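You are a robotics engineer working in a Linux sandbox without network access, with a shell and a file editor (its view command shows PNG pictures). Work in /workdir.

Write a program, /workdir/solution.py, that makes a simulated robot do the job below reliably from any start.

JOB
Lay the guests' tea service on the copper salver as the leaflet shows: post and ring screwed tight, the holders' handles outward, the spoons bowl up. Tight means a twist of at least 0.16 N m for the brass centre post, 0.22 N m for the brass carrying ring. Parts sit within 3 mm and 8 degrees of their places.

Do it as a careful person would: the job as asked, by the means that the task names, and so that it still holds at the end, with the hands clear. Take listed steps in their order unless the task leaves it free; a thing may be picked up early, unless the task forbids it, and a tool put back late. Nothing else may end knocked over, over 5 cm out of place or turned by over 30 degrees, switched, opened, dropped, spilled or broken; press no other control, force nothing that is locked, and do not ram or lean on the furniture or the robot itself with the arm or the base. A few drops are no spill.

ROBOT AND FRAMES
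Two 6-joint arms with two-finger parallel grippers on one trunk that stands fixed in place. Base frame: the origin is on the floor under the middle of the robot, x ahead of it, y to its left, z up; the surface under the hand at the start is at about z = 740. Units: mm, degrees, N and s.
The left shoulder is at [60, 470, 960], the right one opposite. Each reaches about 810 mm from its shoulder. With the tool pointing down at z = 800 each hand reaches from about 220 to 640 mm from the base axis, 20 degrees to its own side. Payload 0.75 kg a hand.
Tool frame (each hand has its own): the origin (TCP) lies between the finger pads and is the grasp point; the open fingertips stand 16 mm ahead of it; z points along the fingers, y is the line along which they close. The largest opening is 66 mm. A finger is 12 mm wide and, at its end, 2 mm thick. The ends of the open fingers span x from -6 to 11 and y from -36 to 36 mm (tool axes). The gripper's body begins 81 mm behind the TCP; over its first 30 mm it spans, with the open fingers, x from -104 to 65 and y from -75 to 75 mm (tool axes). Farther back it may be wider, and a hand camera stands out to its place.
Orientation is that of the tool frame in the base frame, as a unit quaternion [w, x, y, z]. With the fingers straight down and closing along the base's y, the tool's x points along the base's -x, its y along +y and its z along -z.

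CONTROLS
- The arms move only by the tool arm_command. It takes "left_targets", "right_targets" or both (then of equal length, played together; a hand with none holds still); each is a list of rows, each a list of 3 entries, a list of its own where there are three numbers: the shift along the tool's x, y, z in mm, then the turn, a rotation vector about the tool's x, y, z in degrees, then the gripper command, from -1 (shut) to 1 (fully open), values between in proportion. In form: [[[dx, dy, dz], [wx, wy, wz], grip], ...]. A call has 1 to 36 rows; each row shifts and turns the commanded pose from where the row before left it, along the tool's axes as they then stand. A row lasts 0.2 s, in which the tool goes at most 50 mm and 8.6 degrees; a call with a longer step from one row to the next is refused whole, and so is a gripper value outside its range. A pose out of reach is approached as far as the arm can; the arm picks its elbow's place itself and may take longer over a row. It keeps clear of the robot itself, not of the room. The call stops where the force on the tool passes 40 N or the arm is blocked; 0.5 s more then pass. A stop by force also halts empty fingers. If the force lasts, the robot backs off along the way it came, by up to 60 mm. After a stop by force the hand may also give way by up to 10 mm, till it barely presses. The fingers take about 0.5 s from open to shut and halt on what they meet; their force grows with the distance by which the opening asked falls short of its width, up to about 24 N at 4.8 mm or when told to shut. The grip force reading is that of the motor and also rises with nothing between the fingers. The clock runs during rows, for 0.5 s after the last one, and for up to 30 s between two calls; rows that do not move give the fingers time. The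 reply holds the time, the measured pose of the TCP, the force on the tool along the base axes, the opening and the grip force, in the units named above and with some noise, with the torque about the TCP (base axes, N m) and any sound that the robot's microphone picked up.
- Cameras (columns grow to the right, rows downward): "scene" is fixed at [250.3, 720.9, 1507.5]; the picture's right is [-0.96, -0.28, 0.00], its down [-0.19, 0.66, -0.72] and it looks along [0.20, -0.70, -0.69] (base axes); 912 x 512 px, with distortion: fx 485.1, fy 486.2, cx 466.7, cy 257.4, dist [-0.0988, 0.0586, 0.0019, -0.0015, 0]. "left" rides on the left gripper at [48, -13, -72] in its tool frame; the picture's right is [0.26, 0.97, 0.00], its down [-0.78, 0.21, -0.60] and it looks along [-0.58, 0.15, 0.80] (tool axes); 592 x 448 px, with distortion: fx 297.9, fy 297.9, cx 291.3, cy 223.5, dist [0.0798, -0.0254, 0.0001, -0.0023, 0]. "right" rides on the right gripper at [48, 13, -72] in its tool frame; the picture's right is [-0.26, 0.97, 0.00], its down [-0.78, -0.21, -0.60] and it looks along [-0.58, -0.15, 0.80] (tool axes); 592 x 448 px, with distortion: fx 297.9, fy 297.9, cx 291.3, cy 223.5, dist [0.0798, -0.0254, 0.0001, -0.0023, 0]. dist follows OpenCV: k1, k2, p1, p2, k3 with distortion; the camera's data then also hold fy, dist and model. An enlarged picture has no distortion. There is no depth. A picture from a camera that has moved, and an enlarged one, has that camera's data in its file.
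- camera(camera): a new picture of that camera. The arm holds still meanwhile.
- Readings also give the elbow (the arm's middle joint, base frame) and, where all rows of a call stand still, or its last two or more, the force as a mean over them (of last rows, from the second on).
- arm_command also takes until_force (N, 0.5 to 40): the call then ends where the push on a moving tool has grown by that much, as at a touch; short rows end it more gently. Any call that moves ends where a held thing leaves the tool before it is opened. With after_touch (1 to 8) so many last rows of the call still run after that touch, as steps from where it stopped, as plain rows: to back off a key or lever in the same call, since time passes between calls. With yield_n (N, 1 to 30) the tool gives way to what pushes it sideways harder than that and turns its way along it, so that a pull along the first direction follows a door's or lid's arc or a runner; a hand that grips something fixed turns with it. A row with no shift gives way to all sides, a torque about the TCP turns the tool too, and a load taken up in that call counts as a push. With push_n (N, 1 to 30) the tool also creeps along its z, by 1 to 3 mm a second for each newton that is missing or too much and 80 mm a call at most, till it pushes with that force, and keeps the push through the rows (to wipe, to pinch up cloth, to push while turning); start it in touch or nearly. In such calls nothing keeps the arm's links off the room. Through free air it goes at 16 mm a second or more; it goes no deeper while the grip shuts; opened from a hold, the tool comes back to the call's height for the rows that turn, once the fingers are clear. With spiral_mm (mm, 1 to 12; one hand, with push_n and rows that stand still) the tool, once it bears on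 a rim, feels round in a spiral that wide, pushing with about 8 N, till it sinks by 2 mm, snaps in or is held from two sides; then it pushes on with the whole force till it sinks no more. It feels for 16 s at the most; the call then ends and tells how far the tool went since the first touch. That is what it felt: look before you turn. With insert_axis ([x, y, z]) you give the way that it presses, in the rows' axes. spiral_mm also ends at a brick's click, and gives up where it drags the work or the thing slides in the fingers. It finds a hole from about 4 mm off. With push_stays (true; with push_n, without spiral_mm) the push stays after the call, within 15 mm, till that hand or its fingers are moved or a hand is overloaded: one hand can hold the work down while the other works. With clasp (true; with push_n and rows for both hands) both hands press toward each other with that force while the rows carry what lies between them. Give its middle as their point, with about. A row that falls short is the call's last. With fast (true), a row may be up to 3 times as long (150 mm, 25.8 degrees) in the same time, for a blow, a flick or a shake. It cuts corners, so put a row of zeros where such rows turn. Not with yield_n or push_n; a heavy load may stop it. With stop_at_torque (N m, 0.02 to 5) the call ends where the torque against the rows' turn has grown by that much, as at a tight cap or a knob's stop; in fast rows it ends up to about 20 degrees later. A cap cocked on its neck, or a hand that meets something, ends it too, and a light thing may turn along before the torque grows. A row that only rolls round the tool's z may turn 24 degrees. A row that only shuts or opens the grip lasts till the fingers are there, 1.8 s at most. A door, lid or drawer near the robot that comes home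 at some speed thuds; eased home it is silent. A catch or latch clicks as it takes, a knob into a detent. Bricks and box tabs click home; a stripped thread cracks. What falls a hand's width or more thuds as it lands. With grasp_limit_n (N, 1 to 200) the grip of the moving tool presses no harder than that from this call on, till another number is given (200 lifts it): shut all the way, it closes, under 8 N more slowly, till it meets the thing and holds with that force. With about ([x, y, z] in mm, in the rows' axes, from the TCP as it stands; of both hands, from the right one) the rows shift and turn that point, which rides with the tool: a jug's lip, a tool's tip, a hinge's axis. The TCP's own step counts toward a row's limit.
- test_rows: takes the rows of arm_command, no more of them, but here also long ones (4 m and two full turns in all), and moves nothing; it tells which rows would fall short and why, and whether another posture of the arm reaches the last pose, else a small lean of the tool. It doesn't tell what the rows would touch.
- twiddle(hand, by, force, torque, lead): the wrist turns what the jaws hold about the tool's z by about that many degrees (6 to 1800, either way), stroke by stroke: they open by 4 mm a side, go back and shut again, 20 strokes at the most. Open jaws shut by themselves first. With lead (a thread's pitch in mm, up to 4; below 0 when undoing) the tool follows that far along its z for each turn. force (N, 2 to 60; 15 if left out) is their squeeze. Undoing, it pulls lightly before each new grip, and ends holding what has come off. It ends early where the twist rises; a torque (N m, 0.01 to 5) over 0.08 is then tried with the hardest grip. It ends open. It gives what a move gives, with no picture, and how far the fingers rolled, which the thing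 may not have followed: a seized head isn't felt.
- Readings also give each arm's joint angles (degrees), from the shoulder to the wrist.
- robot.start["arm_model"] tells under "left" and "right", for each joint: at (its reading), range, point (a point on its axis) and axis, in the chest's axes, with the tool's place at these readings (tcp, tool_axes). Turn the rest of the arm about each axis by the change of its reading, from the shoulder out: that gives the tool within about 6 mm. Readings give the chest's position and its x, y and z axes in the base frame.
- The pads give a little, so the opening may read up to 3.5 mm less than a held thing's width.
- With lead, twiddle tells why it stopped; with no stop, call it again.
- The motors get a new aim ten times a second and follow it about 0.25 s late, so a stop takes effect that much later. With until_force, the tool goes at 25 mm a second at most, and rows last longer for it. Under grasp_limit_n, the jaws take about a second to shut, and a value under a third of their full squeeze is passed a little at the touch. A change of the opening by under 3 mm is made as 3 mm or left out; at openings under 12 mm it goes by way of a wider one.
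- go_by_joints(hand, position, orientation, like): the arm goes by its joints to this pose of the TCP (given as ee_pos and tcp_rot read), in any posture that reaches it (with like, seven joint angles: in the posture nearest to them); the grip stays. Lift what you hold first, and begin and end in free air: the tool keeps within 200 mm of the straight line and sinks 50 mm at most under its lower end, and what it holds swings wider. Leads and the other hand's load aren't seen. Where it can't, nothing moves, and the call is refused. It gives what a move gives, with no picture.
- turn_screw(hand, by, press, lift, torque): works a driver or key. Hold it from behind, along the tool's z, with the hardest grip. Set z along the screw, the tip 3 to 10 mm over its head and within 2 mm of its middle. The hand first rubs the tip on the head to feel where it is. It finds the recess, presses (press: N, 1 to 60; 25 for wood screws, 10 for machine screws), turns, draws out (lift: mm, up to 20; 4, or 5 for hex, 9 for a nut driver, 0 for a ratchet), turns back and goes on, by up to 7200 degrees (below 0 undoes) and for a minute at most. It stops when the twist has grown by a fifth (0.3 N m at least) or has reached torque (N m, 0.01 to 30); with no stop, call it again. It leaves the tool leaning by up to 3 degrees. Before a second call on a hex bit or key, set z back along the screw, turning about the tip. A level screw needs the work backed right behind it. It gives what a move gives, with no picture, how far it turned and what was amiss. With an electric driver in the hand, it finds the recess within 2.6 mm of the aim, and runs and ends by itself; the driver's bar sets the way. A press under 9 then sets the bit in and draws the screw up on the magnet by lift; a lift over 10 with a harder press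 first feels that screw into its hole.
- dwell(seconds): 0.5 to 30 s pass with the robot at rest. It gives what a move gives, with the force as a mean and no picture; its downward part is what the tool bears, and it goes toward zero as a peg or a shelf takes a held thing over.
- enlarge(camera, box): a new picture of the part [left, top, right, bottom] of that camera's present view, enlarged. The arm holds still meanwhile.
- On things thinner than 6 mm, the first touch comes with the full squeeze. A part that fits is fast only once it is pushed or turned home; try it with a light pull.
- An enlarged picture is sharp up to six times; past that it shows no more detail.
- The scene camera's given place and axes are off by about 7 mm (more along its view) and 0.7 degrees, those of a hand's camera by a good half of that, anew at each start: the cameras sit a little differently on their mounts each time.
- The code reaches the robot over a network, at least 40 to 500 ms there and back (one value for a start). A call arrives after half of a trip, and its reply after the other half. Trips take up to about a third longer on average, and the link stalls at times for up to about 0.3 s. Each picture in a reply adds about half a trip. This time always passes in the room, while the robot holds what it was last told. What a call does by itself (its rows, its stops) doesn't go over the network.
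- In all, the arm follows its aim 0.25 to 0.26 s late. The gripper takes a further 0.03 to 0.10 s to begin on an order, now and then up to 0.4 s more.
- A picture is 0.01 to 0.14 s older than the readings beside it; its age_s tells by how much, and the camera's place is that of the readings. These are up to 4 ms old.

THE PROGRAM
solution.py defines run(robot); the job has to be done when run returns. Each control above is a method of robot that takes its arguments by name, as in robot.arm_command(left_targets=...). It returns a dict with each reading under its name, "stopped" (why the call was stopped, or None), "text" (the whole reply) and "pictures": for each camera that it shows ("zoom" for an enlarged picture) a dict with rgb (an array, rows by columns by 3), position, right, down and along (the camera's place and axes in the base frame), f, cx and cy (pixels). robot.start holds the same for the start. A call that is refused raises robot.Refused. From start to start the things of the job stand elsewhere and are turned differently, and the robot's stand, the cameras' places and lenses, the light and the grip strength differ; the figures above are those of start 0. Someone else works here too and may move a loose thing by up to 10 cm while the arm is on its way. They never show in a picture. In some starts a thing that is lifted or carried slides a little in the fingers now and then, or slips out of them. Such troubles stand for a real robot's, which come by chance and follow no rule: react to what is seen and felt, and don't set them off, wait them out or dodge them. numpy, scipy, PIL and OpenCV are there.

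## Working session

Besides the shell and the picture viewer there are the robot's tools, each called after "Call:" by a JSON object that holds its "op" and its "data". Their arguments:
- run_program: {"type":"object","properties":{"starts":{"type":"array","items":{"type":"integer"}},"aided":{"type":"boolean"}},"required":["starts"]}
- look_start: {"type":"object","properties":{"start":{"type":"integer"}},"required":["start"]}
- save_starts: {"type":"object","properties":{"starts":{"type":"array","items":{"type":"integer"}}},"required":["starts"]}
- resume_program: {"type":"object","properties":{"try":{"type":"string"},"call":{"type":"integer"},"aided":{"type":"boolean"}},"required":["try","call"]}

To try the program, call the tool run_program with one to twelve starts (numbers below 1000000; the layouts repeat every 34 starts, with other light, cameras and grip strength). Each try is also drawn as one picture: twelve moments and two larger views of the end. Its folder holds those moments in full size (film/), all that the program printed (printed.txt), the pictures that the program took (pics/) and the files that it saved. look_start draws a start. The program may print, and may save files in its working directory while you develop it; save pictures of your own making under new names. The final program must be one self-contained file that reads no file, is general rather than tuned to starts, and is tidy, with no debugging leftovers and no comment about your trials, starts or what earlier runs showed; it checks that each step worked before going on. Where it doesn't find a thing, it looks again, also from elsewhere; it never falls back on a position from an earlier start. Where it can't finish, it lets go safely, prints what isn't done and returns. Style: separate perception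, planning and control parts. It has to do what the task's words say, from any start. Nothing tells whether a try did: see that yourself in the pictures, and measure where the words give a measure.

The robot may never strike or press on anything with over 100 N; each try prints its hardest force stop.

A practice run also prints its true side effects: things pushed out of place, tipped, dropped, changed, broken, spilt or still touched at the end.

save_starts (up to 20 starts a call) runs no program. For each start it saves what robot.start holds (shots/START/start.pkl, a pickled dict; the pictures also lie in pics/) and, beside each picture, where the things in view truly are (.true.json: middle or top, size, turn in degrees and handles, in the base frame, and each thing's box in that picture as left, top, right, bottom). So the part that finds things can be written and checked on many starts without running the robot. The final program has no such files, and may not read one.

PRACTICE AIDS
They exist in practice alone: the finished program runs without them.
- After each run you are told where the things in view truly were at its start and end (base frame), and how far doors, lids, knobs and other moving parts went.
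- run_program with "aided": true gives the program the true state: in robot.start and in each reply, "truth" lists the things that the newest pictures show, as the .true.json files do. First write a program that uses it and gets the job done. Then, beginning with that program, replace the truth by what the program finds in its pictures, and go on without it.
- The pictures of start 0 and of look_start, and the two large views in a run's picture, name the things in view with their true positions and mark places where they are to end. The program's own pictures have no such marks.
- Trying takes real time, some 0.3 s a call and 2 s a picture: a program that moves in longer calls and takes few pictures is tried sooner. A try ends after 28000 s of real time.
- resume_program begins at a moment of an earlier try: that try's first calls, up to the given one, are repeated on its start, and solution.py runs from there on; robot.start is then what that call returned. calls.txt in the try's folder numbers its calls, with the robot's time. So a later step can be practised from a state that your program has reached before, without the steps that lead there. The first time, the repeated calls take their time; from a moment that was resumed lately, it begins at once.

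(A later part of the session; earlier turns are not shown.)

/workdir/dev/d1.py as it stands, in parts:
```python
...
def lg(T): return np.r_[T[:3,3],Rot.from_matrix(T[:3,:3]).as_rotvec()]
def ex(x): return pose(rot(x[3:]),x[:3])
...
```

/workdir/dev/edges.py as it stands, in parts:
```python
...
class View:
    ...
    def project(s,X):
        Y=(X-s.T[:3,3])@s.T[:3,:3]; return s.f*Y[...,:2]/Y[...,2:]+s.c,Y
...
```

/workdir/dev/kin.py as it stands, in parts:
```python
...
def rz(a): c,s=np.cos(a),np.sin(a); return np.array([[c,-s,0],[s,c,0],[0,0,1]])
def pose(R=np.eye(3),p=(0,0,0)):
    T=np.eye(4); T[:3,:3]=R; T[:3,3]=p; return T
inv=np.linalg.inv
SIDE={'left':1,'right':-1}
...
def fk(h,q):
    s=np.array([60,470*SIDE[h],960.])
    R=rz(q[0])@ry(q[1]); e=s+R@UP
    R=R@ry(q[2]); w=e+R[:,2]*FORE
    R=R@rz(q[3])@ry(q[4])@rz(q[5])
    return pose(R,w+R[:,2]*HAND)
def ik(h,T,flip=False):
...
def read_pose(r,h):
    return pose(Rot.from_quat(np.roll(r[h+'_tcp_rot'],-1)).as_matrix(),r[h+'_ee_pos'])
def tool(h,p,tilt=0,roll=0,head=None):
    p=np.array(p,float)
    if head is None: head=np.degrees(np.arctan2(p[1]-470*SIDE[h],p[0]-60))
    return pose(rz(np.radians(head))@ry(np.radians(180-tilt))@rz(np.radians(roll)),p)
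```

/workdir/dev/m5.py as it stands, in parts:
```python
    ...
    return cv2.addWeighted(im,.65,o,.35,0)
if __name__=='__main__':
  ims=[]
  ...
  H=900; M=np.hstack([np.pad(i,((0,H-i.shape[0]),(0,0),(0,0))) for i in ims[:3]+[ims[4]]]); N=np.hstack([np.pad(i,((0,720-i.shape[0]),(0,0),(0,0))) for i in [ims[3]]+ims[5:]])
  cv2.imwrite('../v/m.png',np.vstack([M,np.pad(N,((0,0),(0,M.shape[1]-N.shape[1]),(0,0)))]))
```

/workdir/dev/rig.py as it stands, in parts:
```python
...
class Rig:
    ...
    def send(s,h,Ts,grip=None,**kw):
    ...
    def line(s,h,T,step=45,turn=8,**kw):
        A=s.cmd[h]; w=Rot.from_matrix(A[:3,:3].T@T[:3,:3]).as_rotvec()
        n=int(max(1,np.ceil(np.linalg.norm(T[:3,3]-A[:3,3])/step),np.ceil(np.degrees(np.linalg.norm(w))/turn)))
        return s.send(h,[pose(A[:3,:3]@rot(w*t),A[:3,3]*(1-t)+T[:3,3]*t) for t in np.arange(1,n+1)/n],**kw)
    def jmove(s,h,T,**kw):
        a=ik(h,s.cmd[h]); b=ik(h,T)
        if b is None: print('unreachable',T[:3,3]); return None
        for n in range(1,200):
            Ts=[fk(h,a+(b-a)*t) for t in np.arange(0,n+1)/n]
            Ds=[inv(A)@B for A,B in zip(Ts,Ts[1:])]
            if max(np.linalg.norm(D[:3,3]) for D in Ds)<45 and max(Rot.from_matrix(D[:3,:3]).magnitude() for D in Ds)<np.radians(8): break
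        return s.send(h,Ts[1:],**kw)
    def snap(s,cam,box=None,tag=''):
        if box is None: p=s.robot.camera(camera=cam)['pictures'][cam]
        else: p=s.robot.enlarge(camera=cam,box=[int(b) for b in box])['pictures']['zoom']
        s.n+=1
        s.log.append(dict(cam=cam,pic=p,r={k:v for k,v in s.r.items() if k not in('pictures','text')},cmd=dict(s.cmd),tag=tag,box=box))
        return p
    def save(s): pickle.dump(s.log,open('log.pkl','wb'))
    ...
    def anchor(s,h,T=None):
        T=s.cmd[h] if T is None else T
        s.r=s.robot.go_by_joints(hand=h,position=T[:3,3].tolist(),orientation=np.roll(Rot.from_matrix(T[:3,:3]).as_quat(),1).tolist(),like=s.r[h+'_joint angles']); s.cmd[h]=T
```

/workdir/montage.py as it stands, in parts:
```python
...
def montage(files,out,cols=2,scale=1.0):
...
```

```bash
cd /workdir; d=$(ls -d runs/* | tail -1); cat $d/out.txt | grep -v '^left_\|^right_\|^time_s' | cut -c1-220; python3 -c "
import pickle,numpy as np
np.set_printoptions(suppress=True,linewidth=250,precision=2)
D=pickle.load(open('$d/D.pkl','rb'))
for j in range(6):
    print(j,'cmd',np.array([d[1][j] for d in D if d[0]==j])); print('  got',np.array([d[2][j] for d in D if d[0]==j]))
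"
```

```text
anchor 1.6 [438.4, 120.4, 932.0] err [ -1.6   0.4 -18. ] dq [-0.15  2.17 -0.32  0.2   0.65 -0.2 ] F [6.5, -6.4, -0.4] [0.08, 0.12, 0.02] gap 65.9 0.1 
dither [-0.14  1.13 -0.4   0.07  0.86  0.29] [0.15 1.06 0.53 0.06 0.01 0.06] [ -1.13   3.06 -12.66]
dither [0.02 0.12 1.04 0.3  0.14 0.21] [0.06 1.25 0.49 0.04 0.23 0.17] [ -2.29   2.81 -14.49]
dither [-0.08  1.76  0.81 -0.15  0.07  0.29] [-0.07  1.41  0.33  0.09  0.2  -0.1 ] [ -1.77   1.37 -15.24]
dither [-0.02  0.22  0.02 -0.1   0.2  -0.01] [-0.06  1.22  0.57  0.14  0.08 -0.11] [ -2.78   2.34 -14.5 ]
dither [-0.32  1.91  0.72  0.44  0.08 -0.04] [-0.02  1.5   0.23 -0.09  0.19  0.12] [ -1.8    0.92 -15.27]
dither [ 0.04  1.8  -0.01 -0.48 -0.04  0.09] [ 0.04  1.34  0.49 -0.04  0.08  0.19] [ -1.89   2.17 -15.09]
dither [-0.15  1.2  -0.05 -0.39  0.53 -0.09] [-0.04  1.18  0.5   0.    0.26  0.1 ] [ -2.93   2.26 -13.87]
dither [-0.    0.24  0.82  0.37 -0.16 -0.15] [ 0.04  1.19  0.15  0.21  0.37 -0.24] [ -1.33   2.44 -11.58]
dither [-0.19  0.34  0.08  0.16  0.59  0.2 ] [0.05 1.18 0.17 0.13 0.38 0.06] [ -1.67   2.51 -11.8 ]
dither [-0.1   1.84  0.04 -0.51  0.8   0.56] [ 0.06  1.33  0.43 -0.14  0.19  0.11] [ -2.22   2.38 -14.73]
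anchor 139.8 [414.8, -132.4, 893.4] err [-5.2 -2.4 -6.6] dq [ 0.14  0.31  0.82  0.1   0.26 -0.1 ] F [-5.4, -3.6, -0.4] [-0.08, 0.1, 0.0] gap 65.9 0.1 
 141.4 [416.8, -132.5, 893.1] err [-3.2 -2.5 -6.9] dq [ 0.04  0.41  0.72  0.1   0.06 -0.1 ] F [-3.7, -2.7, 0.1] [0.05, -0.1, -0.04] gap 0.0 26.2 
 142.6 [429.5, -150.2, 787.7] err [-0.5 -0.2 -2.3] dq [-0.06  0.51 -0.55  0.2   0.74 -0.3 ] F [-1.4, 0.4, 0.7] [-0.08, 0.11, 0.0] gap 0.0 26.3 
787.0 143.3 [428.8, -150.9, 783.5] err [-1.2 -0.9 -3.5] dq [-0.06  0.59 -0.41  0.2   0.62 -0.3 ] F [-0.6, 0.7, 2.3] [-0.11, 0.13, 0.01] gap 0.0 26.0 
784.0 144.1 [428.9, -150.7, 781.2] err [-1.1 -0.7 -2.8] dq [-0.06  0.46 -0.36  0.2   0.49 -0.3 ] F [-0.1, 1.2, 2.3] [-0.12, 0.12, 0.03] gap 0.0 25.5 
781.0 144.9 [429.0, -150.9, 778.0] err [-1.  -0.9 -3. ] dq [-0.06  0.43 -0.3   0.2   0.57 -0.3 ] F [0.2, 1.5, 2.0] [-0.1, 0.11, -0.01] gap 0.0 26.2 
778.0 145.7 [429.0, -150.6, 775.2] err [-1.  -0.6 -2.8] dq [-0.06  0.5  -0.34  0.2   0.44 -0.3 ] F [0.3, 0.3, 2.2] [-0.11, 0.12, -0.01] gap 0.0 26.1 
775.0 146.4 [428.9, -150.8, 772.4] err [-1.1 -0.8 -2.6] dq [-0.06  0.47 -0.27  0.2   0.5  -0.3 ] F [0.5, 1.0, 1.7] [-0.12, 0.14, 0.02] gap 0.0 26.1 
772.0 147.2 [428.6, -151.3, 769.4] err [-1.4 -1.3 -2.6] dq [-0.06  0.33 -0.1   0.2   0.47 -0.3 ] F [-0.2, -0.5, 4.6] [-0.11, 0.12, 0.0] gap 0.0 26.2 
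769.0 148.0 [428.7, -151.3, 769.3] err [-1.3 -1.3  0.3] dq [-0.06 -0.01 -0.12  0.2   0.73 -0.3 ] F [-1.3, -2.2, 9.9] [-0.12, 0.14, -0.04] gap 0.0 26.0 
766.0 148.7 [428.7, -151.2, 769.3] err [-1.3 -1.2  3.3] dq [-0.06 -0.36 -0.13  0.2   1.09 -0.3 ] F [-4.2, -3.2, 16.2] [-0.16, 0.2, 0.05] gap 0.0 26.0 
763.0 149.5 [428.8, -151.2, 769.2] err [-1.2 -1.2  6.2] dq [-0.06 -0.71 -0.14  0.2   1.34 -0.3 ] F [-5.6, -5.7, 21.2] [-0.18, 0.24, -0.01] gap 0.0 25.5 
760.0 150.3 [428.9, -151.2, 769.1] err [-1.1 -1.2  9.1] dq [-0.06 -1.06 -0.04  0.2   1.7  -0.3 ] F [-7.6, -8.1, 25.3] [-0.19, 0.27, 0.03] gap 0.0 25.5 
757.0 151.0 [429.0, -151.1, 769.1] err [-1.  -1.1 12.1] dq [-0.06 -1.41 -0.04  0.2   1.95 -0.3 ] F [-11.0, -10.3, 30.6] [-0.22, 0.31, -0.01] gap 0.0 26.0 
754.0 151.8 [429.1, -151.1, 769.0] err [-0.9 -1.1 15. ] dq [-0.06 -1.76 -0.03  0.2   2.29 -0.3 ] F [-13.2, -11.8, 34.8] [-0.28, 0.36, 0.03] gap 0.0 26.1 
STOP stopped in row 1 (right hand): the force on the tool passed its limit at 42 N (the readings are from after the stop); the commanded pose is now the measured one
751.0 152.6 [432.0, -154.4, 769.4] err [ 2.  -4.4 18.4] dq [-0.56 -2.12 -0.01  0.1   2.74 -0.6 ] F [-3.3, -2.5, -0.7] [0.12, -0.16, -0.03] gap 10.0 0.0 stopped in row 1 (right hand): the force on the tool passed its limi
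748.0 153.4 [429.0, -151.9, 769.6] err [-1.  -1.9 21.6] dq [-0.16 -2.49 -0.09  0.2   3.18 -0.6 ] F [-2.2, -1.5, 1.7] [-0.12, 0.1, 0.0] gap 0.0 0.0 
745.0 154.1 [429.2, -151.7, 769.3] err [-0.8 -1.7 24.3] dq [-0.16 -2.85 -0.06  0.2   3.41 -0.6 ] F [-6.0, -5.1, 6.3] [-0.1, 0.05, 0.0] gap 0.0 0.1 
742.0 154.9 [429.4, -151.6, 769.2] err [-0.6 -1.6 27.2] dq [-0.16 -3.22 -0.03  0.2   3.75 -0.6 ] F [-7.6, -7.6, 12.4] [-0.12, 0.12, 0.02] gap 0.0 0.1 
up 155.9 [426.3, -154.5, 806.6] err [-3.7 -4.5  6.6] dq [-0.16 -0.44 -0.52  0.1   2.96 -0.5 ] F [0.0, 0.2, -3.2] [0.02, -0.15, 0.04] gap 0.0 0.1 
STOP stopped in row 12 (right hand): the force on the tool changed by as much as was asked; the commanded pose now lies on the row's line, as far along as the tool got
guard 159.1 [431.7, -149.4, 769.6] err [ 1.7  0.6 29.6] dq [-0.16 -3.36 -0.11  0.2   3.27 -0.5 ] F [-1.9, -1.4, 0.1] [0.05, -0.11, 0.0] gap 0.0 0.1 stopped in row 12 (right hand): the force on the tool changed by as much
r
still 160.1 [431.6, -149.5, 769.7] err [-0.1 -0.1  0.1] dq [ 0.02  0.07 -0.05 -0.1   0.21 -0.04] F [-1.1, -1.7, 0.2] [0.03, -0.13, -0.01] gap 0.0 0.0 
up 160.9 [427.6, -153.6, 788.8] err [ -2.4  -3.6 -11.2] dq [-0.06  1.26  0.08 -0.1   0.06 -0.2 ] F [1.3, 0.4, -3.7] [0.1, -0.08, -0.04] gap 0.0 0.0 
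anchor 161.7 [427.1, -153.4, 789.2] err [ -2.9  -3.4 -10.8] dq [-0.06  1.26  0.08 -0.1   0.26 -0.2 ] F [3.5, 3.3, -0.5] [-0.15, 0.06, 0.04] gap 0.0 0.1 
STOP stopped in row 8 (right hand): the force on the tool changed by as much as was asked; the commanded pose now lies on the row's line, as far along as the tool got
guard 163.9 [428.6, -151.8, 769.4] err [-1.4 -1.8 29.4] dq [-0.06 -3.56  0.19 -0.1   3.87 -0.2 ] F [0.3, 1.0, 3.1] [0.05, -0.08, 0.01] gap 0.0 0.1 stopped in row 8 (right hand): the force on the tool changed by as much a
rig
still 164.8 [427.1, -153.0, 769.4] err [-1.5 -1.2  0. ] dq [-0.03  0.   -0.06 -0.03  0.65  0.05] F [0.1, -0.2, -0.8] [0.06, -0.06, 0.03] gap 0.0 0.1 
up 165.6 [424.0, -155.5, 788.0] err [ -6.   -5.5 -12. ] dq [-0.06  1.16  0.58 -0.    0.36  0.1 ] F [0.2, 0.9, -3.2] [0.07, -0.12, 0.05] gap 0.0 0.0 
anchor 166.4 [424.8, -154.4, 788.2] err [ -5.2  -4.4 -11.8] dq [-0.06  1.06  0.48 -0.    0.16 -0.  ] F [-2.0, -2.0, 0.0] [0.06, -0.1, 0.03] gap 0.0 0.1 
 167.2 [427.7, -151.6, 772.3] err [-2.3 -1.6 -2.7] dq [0.04 0.27 0.03 0.1  0.5  0.  ] F [0.7, 0.3, 2.1] [-0.12, 0.07, 0.0] gap 0.0 0.0 
push 169.8 [428.1, -151.4, 769.4] err [-1.9 -1.4 -5.6] dq [0.04 0.67 0.13 0.1  0.   0.  ] F [1.1, 0.1, 2.4] [0.08, -0.16, 0.03] gap 0.0 0.1 

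still 170.7 [428.1, -151.4, 769.5] err [0.  0.  0.1] dq [ 0.06 -0.01 -0.02 -0.01  0.16 -0.06] F [1.0, 1.3, 2.4] [0.05, -0.12, 0.04] gap 0.0 0.1 
up 171.5 [424.3, -155.1, 784.4] err [ -5.7  -5.1 -15.6] dq [-0.06  1.56  0.48 -0.1  -0.04 -0.  ] F [0.9, 1.1, -3.4] [0.13, -0.09, -0.03] gap 0.0 0.0 
0 cmd [3.  2.9 2.8 2.7 2.6 2.5 2.4 2.3 2.2 2.1 2.  1.9 1.8 1.9 2.  2.1 2.2 2.3 2.4 2.5 2.6 2.7 2.8]
  got [3.02 2.98 2.98 2.94 2.83 2.67 2.58 2.54 2.46 2.34 2.25 2.21 2.03 2.03 2.02 2.04 2.04 2.12 2.29 2.34 2.49 2.53 2.69]
1 cmd [ 3.    2.75  2.5   2.25  2.    1.75  1.5   1.25  1.    0.75  0.5   0.25 -0.    0.25  0.5   0.75  1.    1.25  1.5   1.75  2.    2.25  2.5 ]
  got [3.2  3.26 3.23 3.23 3.26 3.21 3.19 3.17 3.05 2.7  2.57 1.96 1.81 1.72 1.67 1.65 1.61 1.64 1.85 1.88 2.09 2.42 2.65]
2 cmd [3.   2.75 2.5  2.25 2.   1.75 1.5  1.25 1.   0.75 0.5  0.25 0.   0.25 0.5  0.75 1.   1.25 1.5  1.75 2.   2.25 2.5 ]
  got [2.97 3.11 3.05 2.92 2.78 2.61 2.44 2.   1.93 1.36 1.09 0.89 0.72 0.7  0.67 1.12 1.11 1.16 1.25 2.   2.12 2.13 2.41]
3 cmd [3.  2.8 2.6 2.4 2.2 2.  1.8 1.6 1.4 1.2 1.  0.8 0.6 0.8 1.  1.2 1.4 1.6 1.8 2.  2.2 2.4 2.6]
  got [2.59 3.01 2.62 2.62 2.62 2.06 2.06 1.78 1.78 1.43 1.43 0.85 0.85 0.77 0.77 0.77 1.34 1.39 1.39 1.75 2.09 2.22 2.22]
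4 cmd [3.  2.8 2.6 2.4 2.2 2.  1.8 1.6 1.4 1.2 1.  0.8 0.6 0.8 1.  1.2 1.4 1.6 1.8 2.  2.2 2.4 2.6]
  got [2.81 2.74 3.13 2.99 2.28 2.3  2.3  2.21 1.63 1.53 1.54 1.25 1.02 1.02 1.04 1.03 1.51 1.51 1.86 1.88 2.23 2.21 2.36]
5 cmd [3.  2.8 2.6 2.4 2.2 2.  1.8 1.6 1.4 1.2 1.  0.8 0.6 0.8 1.  1.2 1.4 1.6 1.8 2.  2.2 2.4 2.6]
  got [2.65 2.75 2.76 2.22 2.22 2.05 2.1  1.67 1.67 1.18 1.18 0.55 0.6  0.6  0.75 0.78 1.08 1.08 1.46 1.84 1.84 2.03 2.34]
```

```bash
cd /workdir
cd dev; cat > cal2.py <<'E'
from d1 import *
CAL={}
for h in SIDE:
    O=[o for o in out if o['s']==2 and o['h']==h]; Q=[ik(h,o['T0']@inv(MOUNT[h])) for o in O]
    def res(x):
        return np.r_[np.array([lg(inv(fk(h,q+x[:6]))@o['T']@inv(ex(x[6:])@MOUNT[h]))*[1,1,1,230,230,230] for o,q in zip(O,Q)]).ravel(),x[9:]*300]
    x=least_squares(res,np.zeros(12),loss='soft_l1').x; CAL[h]=(x[:6],ex(x[6:])@MOUNT[h]); print(np.degrees(x[:6]).round(2),x[6:9].round(1),np.degrees(x[9:]).round(2))
pickle.dump((CAL,MOUNT,pickle.load(open('m2.pkl','rb'))[1][0]),open('cal2.pkl','wb'))
E
python3 cal2.py; cd ..; cat > solution.py <<'E'
import sys; sys.path.insert(0,'/workdir/dev')
from rig import *
from edges import View
CAL,MOUNT,SC=pickle.load(open('/workdir/dev/cal2.pkl','rb'))
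def run(robot):
    sys.stdout=open('out.txt','w'); np.set_printoptions(suppress=True,linewidth=200,precision=2)
    g=Rig(robot)
    def true(h): return fk(h,ik(h,read_pose(g.r,h))+CAL[h][0])
    def goto(h,T):
        q=ik(h,T)
        if q is None or abs(q[4])>2.15 or abs(q[5])>3: print('skip',q); return False
        g.jmove(h,fk(h,q-CAL[h][0]-np.radians([0,1.2,.4,0,.2,0]))); return True
    def zoom(cam,C,f,c,P,w,tag):
        Y=(inv(C)@[*P,1])[:3]; u=f*Y[:2]/Y[2]+c; k=w*f/Y[2]; W,H=(912,512) if cam=='scene' else (592,448)
        g.snap(cam,[max(0,u[0]-k),max(0,u[1]-k),min(W,u[0]+k),min(H,u[1]+k)],tag); g.log[-1].update(C=C,true={h:true(h) for h in SIDE},P=P)
    sc=robot.start['pictures']['scene']; sf,scc=sc['f'],np.array([sc['cx'],sc['cy']])
    g.anchor('left',tool('left',[330,300,1050])); g.anchor('right',tool('right',[250,-680,1050]))
    P=np.array([380,150,930.]); d=P+[0,0,80]-SC[:3,3]; d/=np.linalg.norm(d); z=np.array([0,0,-1.])+d*d[2]; z/=np.linalg.norm(z)
    for a in (0,90,180,270):
        T=pose(np.c_[d,np.cross(z,d),z]@rz(np.radians(a)),P)
        if goto('left',T):
            for grip in (1,-1):
                g.send('left',[g.cmd['left']]*2,grip=grip); zoom('scene',SC,sf,scc,P-z*95,135,f'grip{a}'); zoom('scene',SC,sf,scc,P-z*35,65,f'tip{a}')
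                g.snap('left',[0,0,592,448],'fingers')
    g.send('left',[g.cmd['left']]*2,grip=1)
    def side(h,P,az,el,dist,w,tag):
        P=np.array(P,float); al=rz(np.radians(az))@[np.cos(np.radians(el)),0,-np.sin(np.radians(el))]
        T=tool(h,P,90-el-25,0,az-10*SIDE[h]*-1); T[:3,3]=P-al*dist-T[:3,:3]@MOUNT[h][:3,3]
        up=T.copy(); up[2,3]=max(T[2,3],980)
        if not goto(h,up): return
        if goto(h,T):
            C=true(h)@CAL[h][1]; zoom(h,C,297.9,np.array([291.3,223.5]),P,w,tag); g.snap(h,[0,0,592,448],'full'); g.log[-1].update(C=C)
        goto(h,up)
    side('left',[266,315,774],-50,35,260,50,'holder')
    side('left',[524,315,774],-20,25,300,50,'holder')
    side('left',[524,435,795],10,20,300,60,'glass')
    side('left',[226,560,765],60,65,220,70,'lying')
    goto('left',tool('left',[330,560,1050]))
    side('right',[524,-198,770],60,12,260,40,'lid')
    side('right',[356,-266,761],70,12,230,40,'lid')
    side('right',[454,-85,810],75,15,330,75,'post')
    side('right',[378,-85,778],20,25,200,40,'ring')
    side('right',[378,-85,778],70,20,300,40,'ring')
    side('right',[527,-141,804],80,15,300,65,'spoon')
    side('right',[527,-141,804],20,15,280,65,'spoon')
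    side('right',[253,-77,769],95,20,300,50,'dish')
    g.save(); sys.stdout.flush()
E
```

```text
[ 1.37 -0.38  0.51 -3.39 -0.04  3.49] [ 2.4  0.6 -3.8] [-0.2  -0.34  0.  ]
[ 0.66  0.72 -0.4  -1.78 -0.22  4.37] [ 4.4  6.9 -7.4] [-0.41 -0.79  0.  ]
```

Call:
{"op": "run_program", "data": {"starts": [2]}}

```text
start 2: the program ran to its end; ended at 107 s after 100 calls; force stops 0; side effects: none; picture: runs/008_start2/film.png
truly, at the start (base frame, mm): copper service salver middle [385.0, 120.0, 774.0], turned -90.0 degrees; copper sugar dish middle [253.0, -77.0, 769.0], turned -4.0 degrees; copper glass holder middle [266.0, 327.0, 774.0], turned 90.0 degrees; blue-rimmed tea glass middle [226.0, 560.0, 765.0], turned -168.0 degrees; copper glass lid middle [246.0, -224.0, 770.0], turned -69.0 degrees; guest spoon middle [527.0, -15.0, 804.0], turned -90.0 degrees; copper glass holder middle [352.0, 327.0, 774.0], turned 90.0 degrees; blue-rimmed tea glass middle [352.0, 435.0, 795.0], turned -90.0 degrees; copper glass lid middle [356.0, -266.0, 761.0], turned 2.0 degrees; guest spoon middle [527.0, -57.0, 804.0], turned -90.0 degrees; copper glass holder middle [438.0, 327.0, 774.0], turned 90.0 degrees; blue-rimmed tea glass middle [438.0, 435.0, 795.0], turned -90.0 degrees; copper glass lid middle [347.0, -193.0, 770.0], turned -88.0 degrees; guest spoon middle [527.0, -99.0, 804.0], turned -90.0 degrees; copper glass holder middle [524.0, 327.0, 774.0], turned 90.0 degrees; blue-rimmed tea glass middle [524.0, 435.0, 795.0], turned -90.0 degrees
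truly, at the end (base frame, mm): copper service salver middle [385.0, 120.0, 774.0], turned -90.0 degrees; copper sugar dish middle [253.0, -77.0, 769.0], turned -4.0 degrees; copper glass holder middle [266.0, 327.0, 774.0], turned 90.0 degrees; blue-rimmed tea glass middle [226.0, 560.0, 765.0], turned -168.0 degrees; copper glass lid middle [246.0, -224.0, 770.0], turned -69.0 degrees; guest spoon middle [527.0, -15.0, 804.0], turned -90.0 degrees; copper glass holder middle [352.0, 327.0, 774.0], turned 90.0 degrees; blue-rimmed tea glass middle [352.0, 435.0, 795.0], turned -90.0 degrees; copper glass lid middle [356.0, -266.0, 761.0], turned 2.0 degrees; guest spoon middle [527.0, -57.0, 804.0], turned -90.0 degrees; copper glass holder middle [438.0, 327.0, 774.0], turned 90.0 degrees; blue-rimmed tea glass middle [438.0, 435.0, 795.0], turned -90.0 degrees; copper glass lid middle [347.0, -193.0, 770.0], turned -88.0 degrees; guest spoon middle [527.0, -99.0, 804.0], turned -90.0 degrees; copper glass holder middle [524.0, 327.0, 774.0], turned 90.0 degrees; blue-rimmed tea glass middle [524.0, 435.0, 795.0], turned -90.0 degrees
```

```bash
cd /workdir; d=$(ls -d runs/* | tail -1); cat $d/out.txt; cd dev; cat > m6.py <<'E'
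from edges import *
import pickle,sys
sys.path.insert(0,'..'); from montage import montage
L=pickle.load(open('../runs/008_start2/log.pkl','rb')); print([e['tag'] for e in L])
def plane(v,o,ea,eb,a0,a1,b0,b1,k,grid=10,lab=1):
    a,b=np.meshgrid(np.arange(a0,a1,1/k),np.arange(b1,b0,-1/k))
    u=v.project(o+a[...,None]*ea+b[...,None]*eb)[0].astype(np.float32)
    im=cv2.remap(np.ascontiguousarray(v.rgb[...,::-1]),u[...,0],u[...,1],cv2.INTER_CUBIC); im=(255*(im/255.)**.65).astype(np.uint8); w=im.copy()
    for zz in range(int(np.ceil(b0/grid))*grid,b1,grid): y=int((b1-zz)*k); cv2.line(w,(0,y),(im.shape[1],y),(0,255,0),1); cv2.putText(im,str(zz),(2,y-2),0,.45,(0,0,255),1)
    for aa in range(int(np.ceil(a0/grid))*grid,a1,grid): x=int((aa-a0)*k); cv2.line(w,(x,0),(x,im.shape[0]),(0,255,0),1); cv2.putText(im,str(aa),(x,12),0,.4,(0,0,255),1)
    return cv2.addWeighted(im,.75,w,.25,0)
if __name__=='__main__':
  ims=[]
  for tag,n,ax in (('grip0',0,1),('grip90',0,0),('tip0',0,1),('tip90',0,0),('tip0',1,1),('grip180',1,1)):
    E=[e for e in L if e['tag']==tag]
    if not E: continue
    e=E[n]; v=View(e['pic']); v.T=e['C']; T=e['true']['left']
    ims.append(plane(v,T[:3,3],T[:3,ax],-T[:3,2],*((-120,120,-30,230,2.5,20) if 'grip' in tag else (-66,66,-25,105,4.6,10))))
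  montage(ims,'../v/m.png',3)
E
python3 m6.py
```

```text
['grip0', 'tip0', 'fingers', 'grip0', 'tip0', 'fingers', 'grip90', 'tip90', 'fingers', 'grip90', 'tip90', 'fingers', 'grip180', 'tip180', 'fingers', 'grip180', 'tip180', 'fingers', 'grip270', 'tip270', 'fingers', 'grip270', 'tip270', 'fingers', 'holder', 'full', 'holder', 'full', 'glass', 'full', 'lying', 'full', 'lid', 'full', 'lid', 'full', 'post', 'full', 'ring', 'full', 'ring', 'full', 'spoon', 'full', 'spoon', 'full', 'dish', 'full']
```

View /workdir/v/m.png

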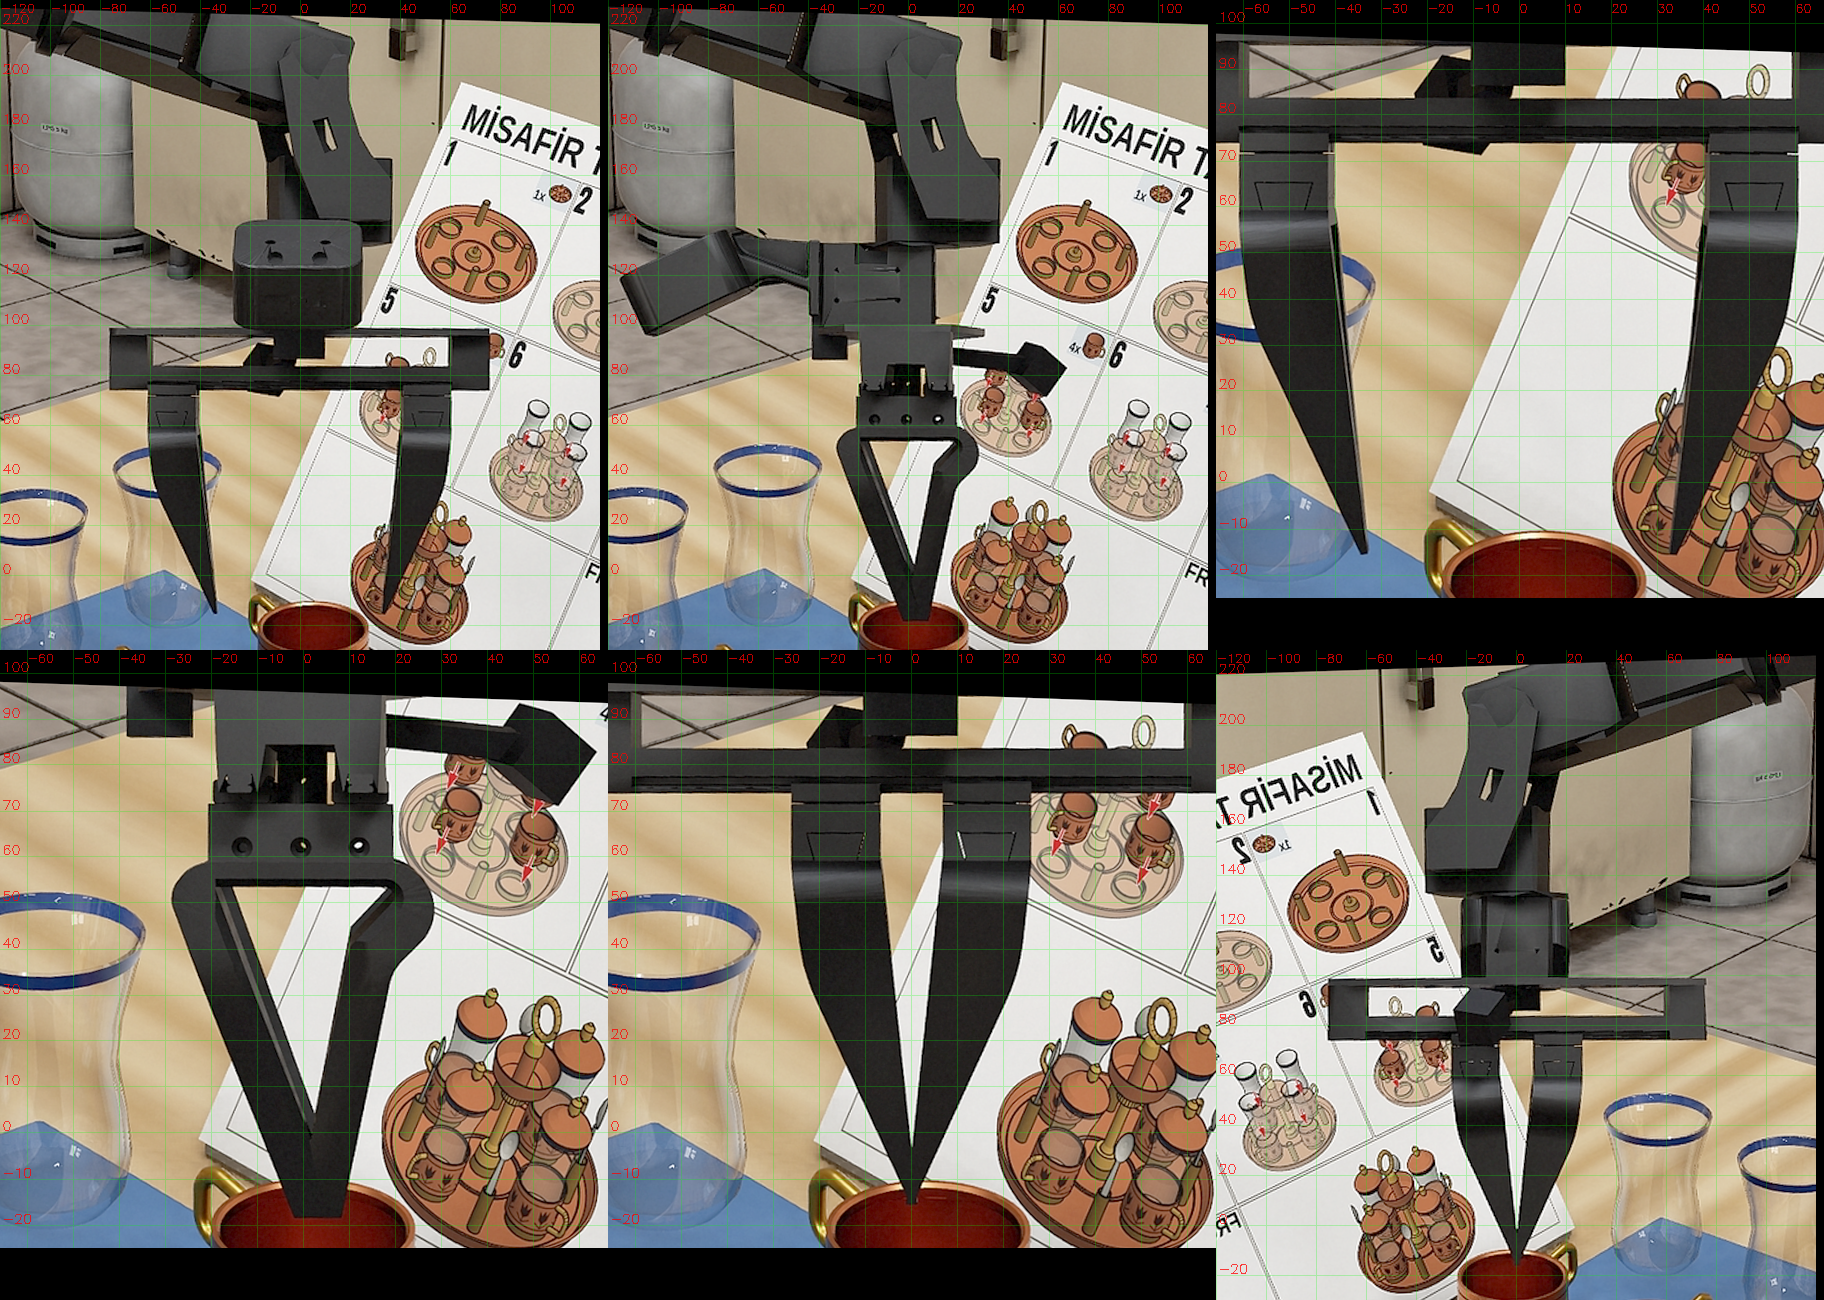

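```bash
cd /workdir; ls; ls dev; cat dev/kin.py
```

```text
dev
geo.py
lay.py
montage.py
pics
runs
shots
solution.py
start0
v
__pycache__
cal2.pkl
cal2.py
d1.py
edges.py
geo.py
kin.py
m1.py
m2.pkl
m2.py
m3.pkl
m3.py
m4.pkl
m4.py
m5.py
m6.py
rig.py
import numpy as np
from scipy.spatial.transform import Rotation as Rot
def rot(v): return Rot.from_rotvec(v).as_matrix()
def rx(a): c,s=np.cos(a),np.sin(a); return np.array([[1,0,0],[0,c,-s],[0,s,c]])
def ry(a): c,s=np.cos(a),np.sin(a); return np.array([[c,0,s],[0,1,0],[-s,0,c]])
def rz(a): c,s=np.cos(a),np.sin(a); return np.array([[c,-s,0],[s,c,0],[0,0,1]])
def pose(R=np.eye(3),p=(0,0,0)):
    T=np.eye(4); T[:3,:3]=R; T[:3,3]=p; return T
inv=np.linalg.inv
SIDE={'left':1,'right':-1}
UP=np.array([59.55,0,300.]); FORE=300.; HAND=199.7
def joints(r,h):
    q=np.radians(np.array(r[h+'_joint angles']))[[0,1,3,4,5,6]]
    return q*np.array([-SIDE[h],1,1,-SIDE[h],1,-SIDE[h]])
def fk(h,q):
    s=np.array([60,470*SIDE[h],960.])
    R=rz(q[0])@ry(q[1]); e=s+R@UP
    R=R@ry(q[2]); w=e+R[:,2]*FORE
    R=R@rz(q[3])@ry(q[4])@rz(q[5])
    return pose(R,w+R[:,2]*HAND)
def ik(h,T,flip=False):
    s=np.array([60,470*SIDE[h],960.]); w=T[:3,3]-T[:3,2]*HAND-s
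    a=np.arctan2(w[1],w[0]); d=np.linalg.norm(w); L=np.linalg.norm(UP); off=np.arctan2(UP[0],UP[2])
    c=(d*d-L*L-FORE**2)/(2*L*FORE)
    if abs(c)>1: return None
    b=np.arccos(c); ph=np.arctan2(np.hypot(w[0],w[1]),w[2])-np.arctan2(FORE*np.sin(b),L+FORE*c)
    q1=ph-off; q2=b+off
    M=(rz(a)@ry(q1+q2)).T@T[:3,:3]
    sg=-1 if flip else 1
    return np.array([a,q1,q2,np.arctan2(sg*M[1,2],sg*M[0,2]),sg*np.arccos(np.clip(M[2,2],-1,1)),np.arctan2(sg*M[2,1],-sg*M[2,0])])
def read_pose(r,h):
    return pose(Rot.from_quat(np.roll(r[h+'_tcp_rot'],-1)).as_matrix(),r[h+'_ee_pos'])
def tool(h,p,tilt=0,roll=0,head=None):
    p=np.array(p,float)
    if head is None: head=np.degrees(np.arctan2(p[1]-470*SIDE[h],p[0]-60))
    return pose(rz(np.radians(head))@ry(np.radians(180-tilt))@rz(np.radians(roll)),p)
```

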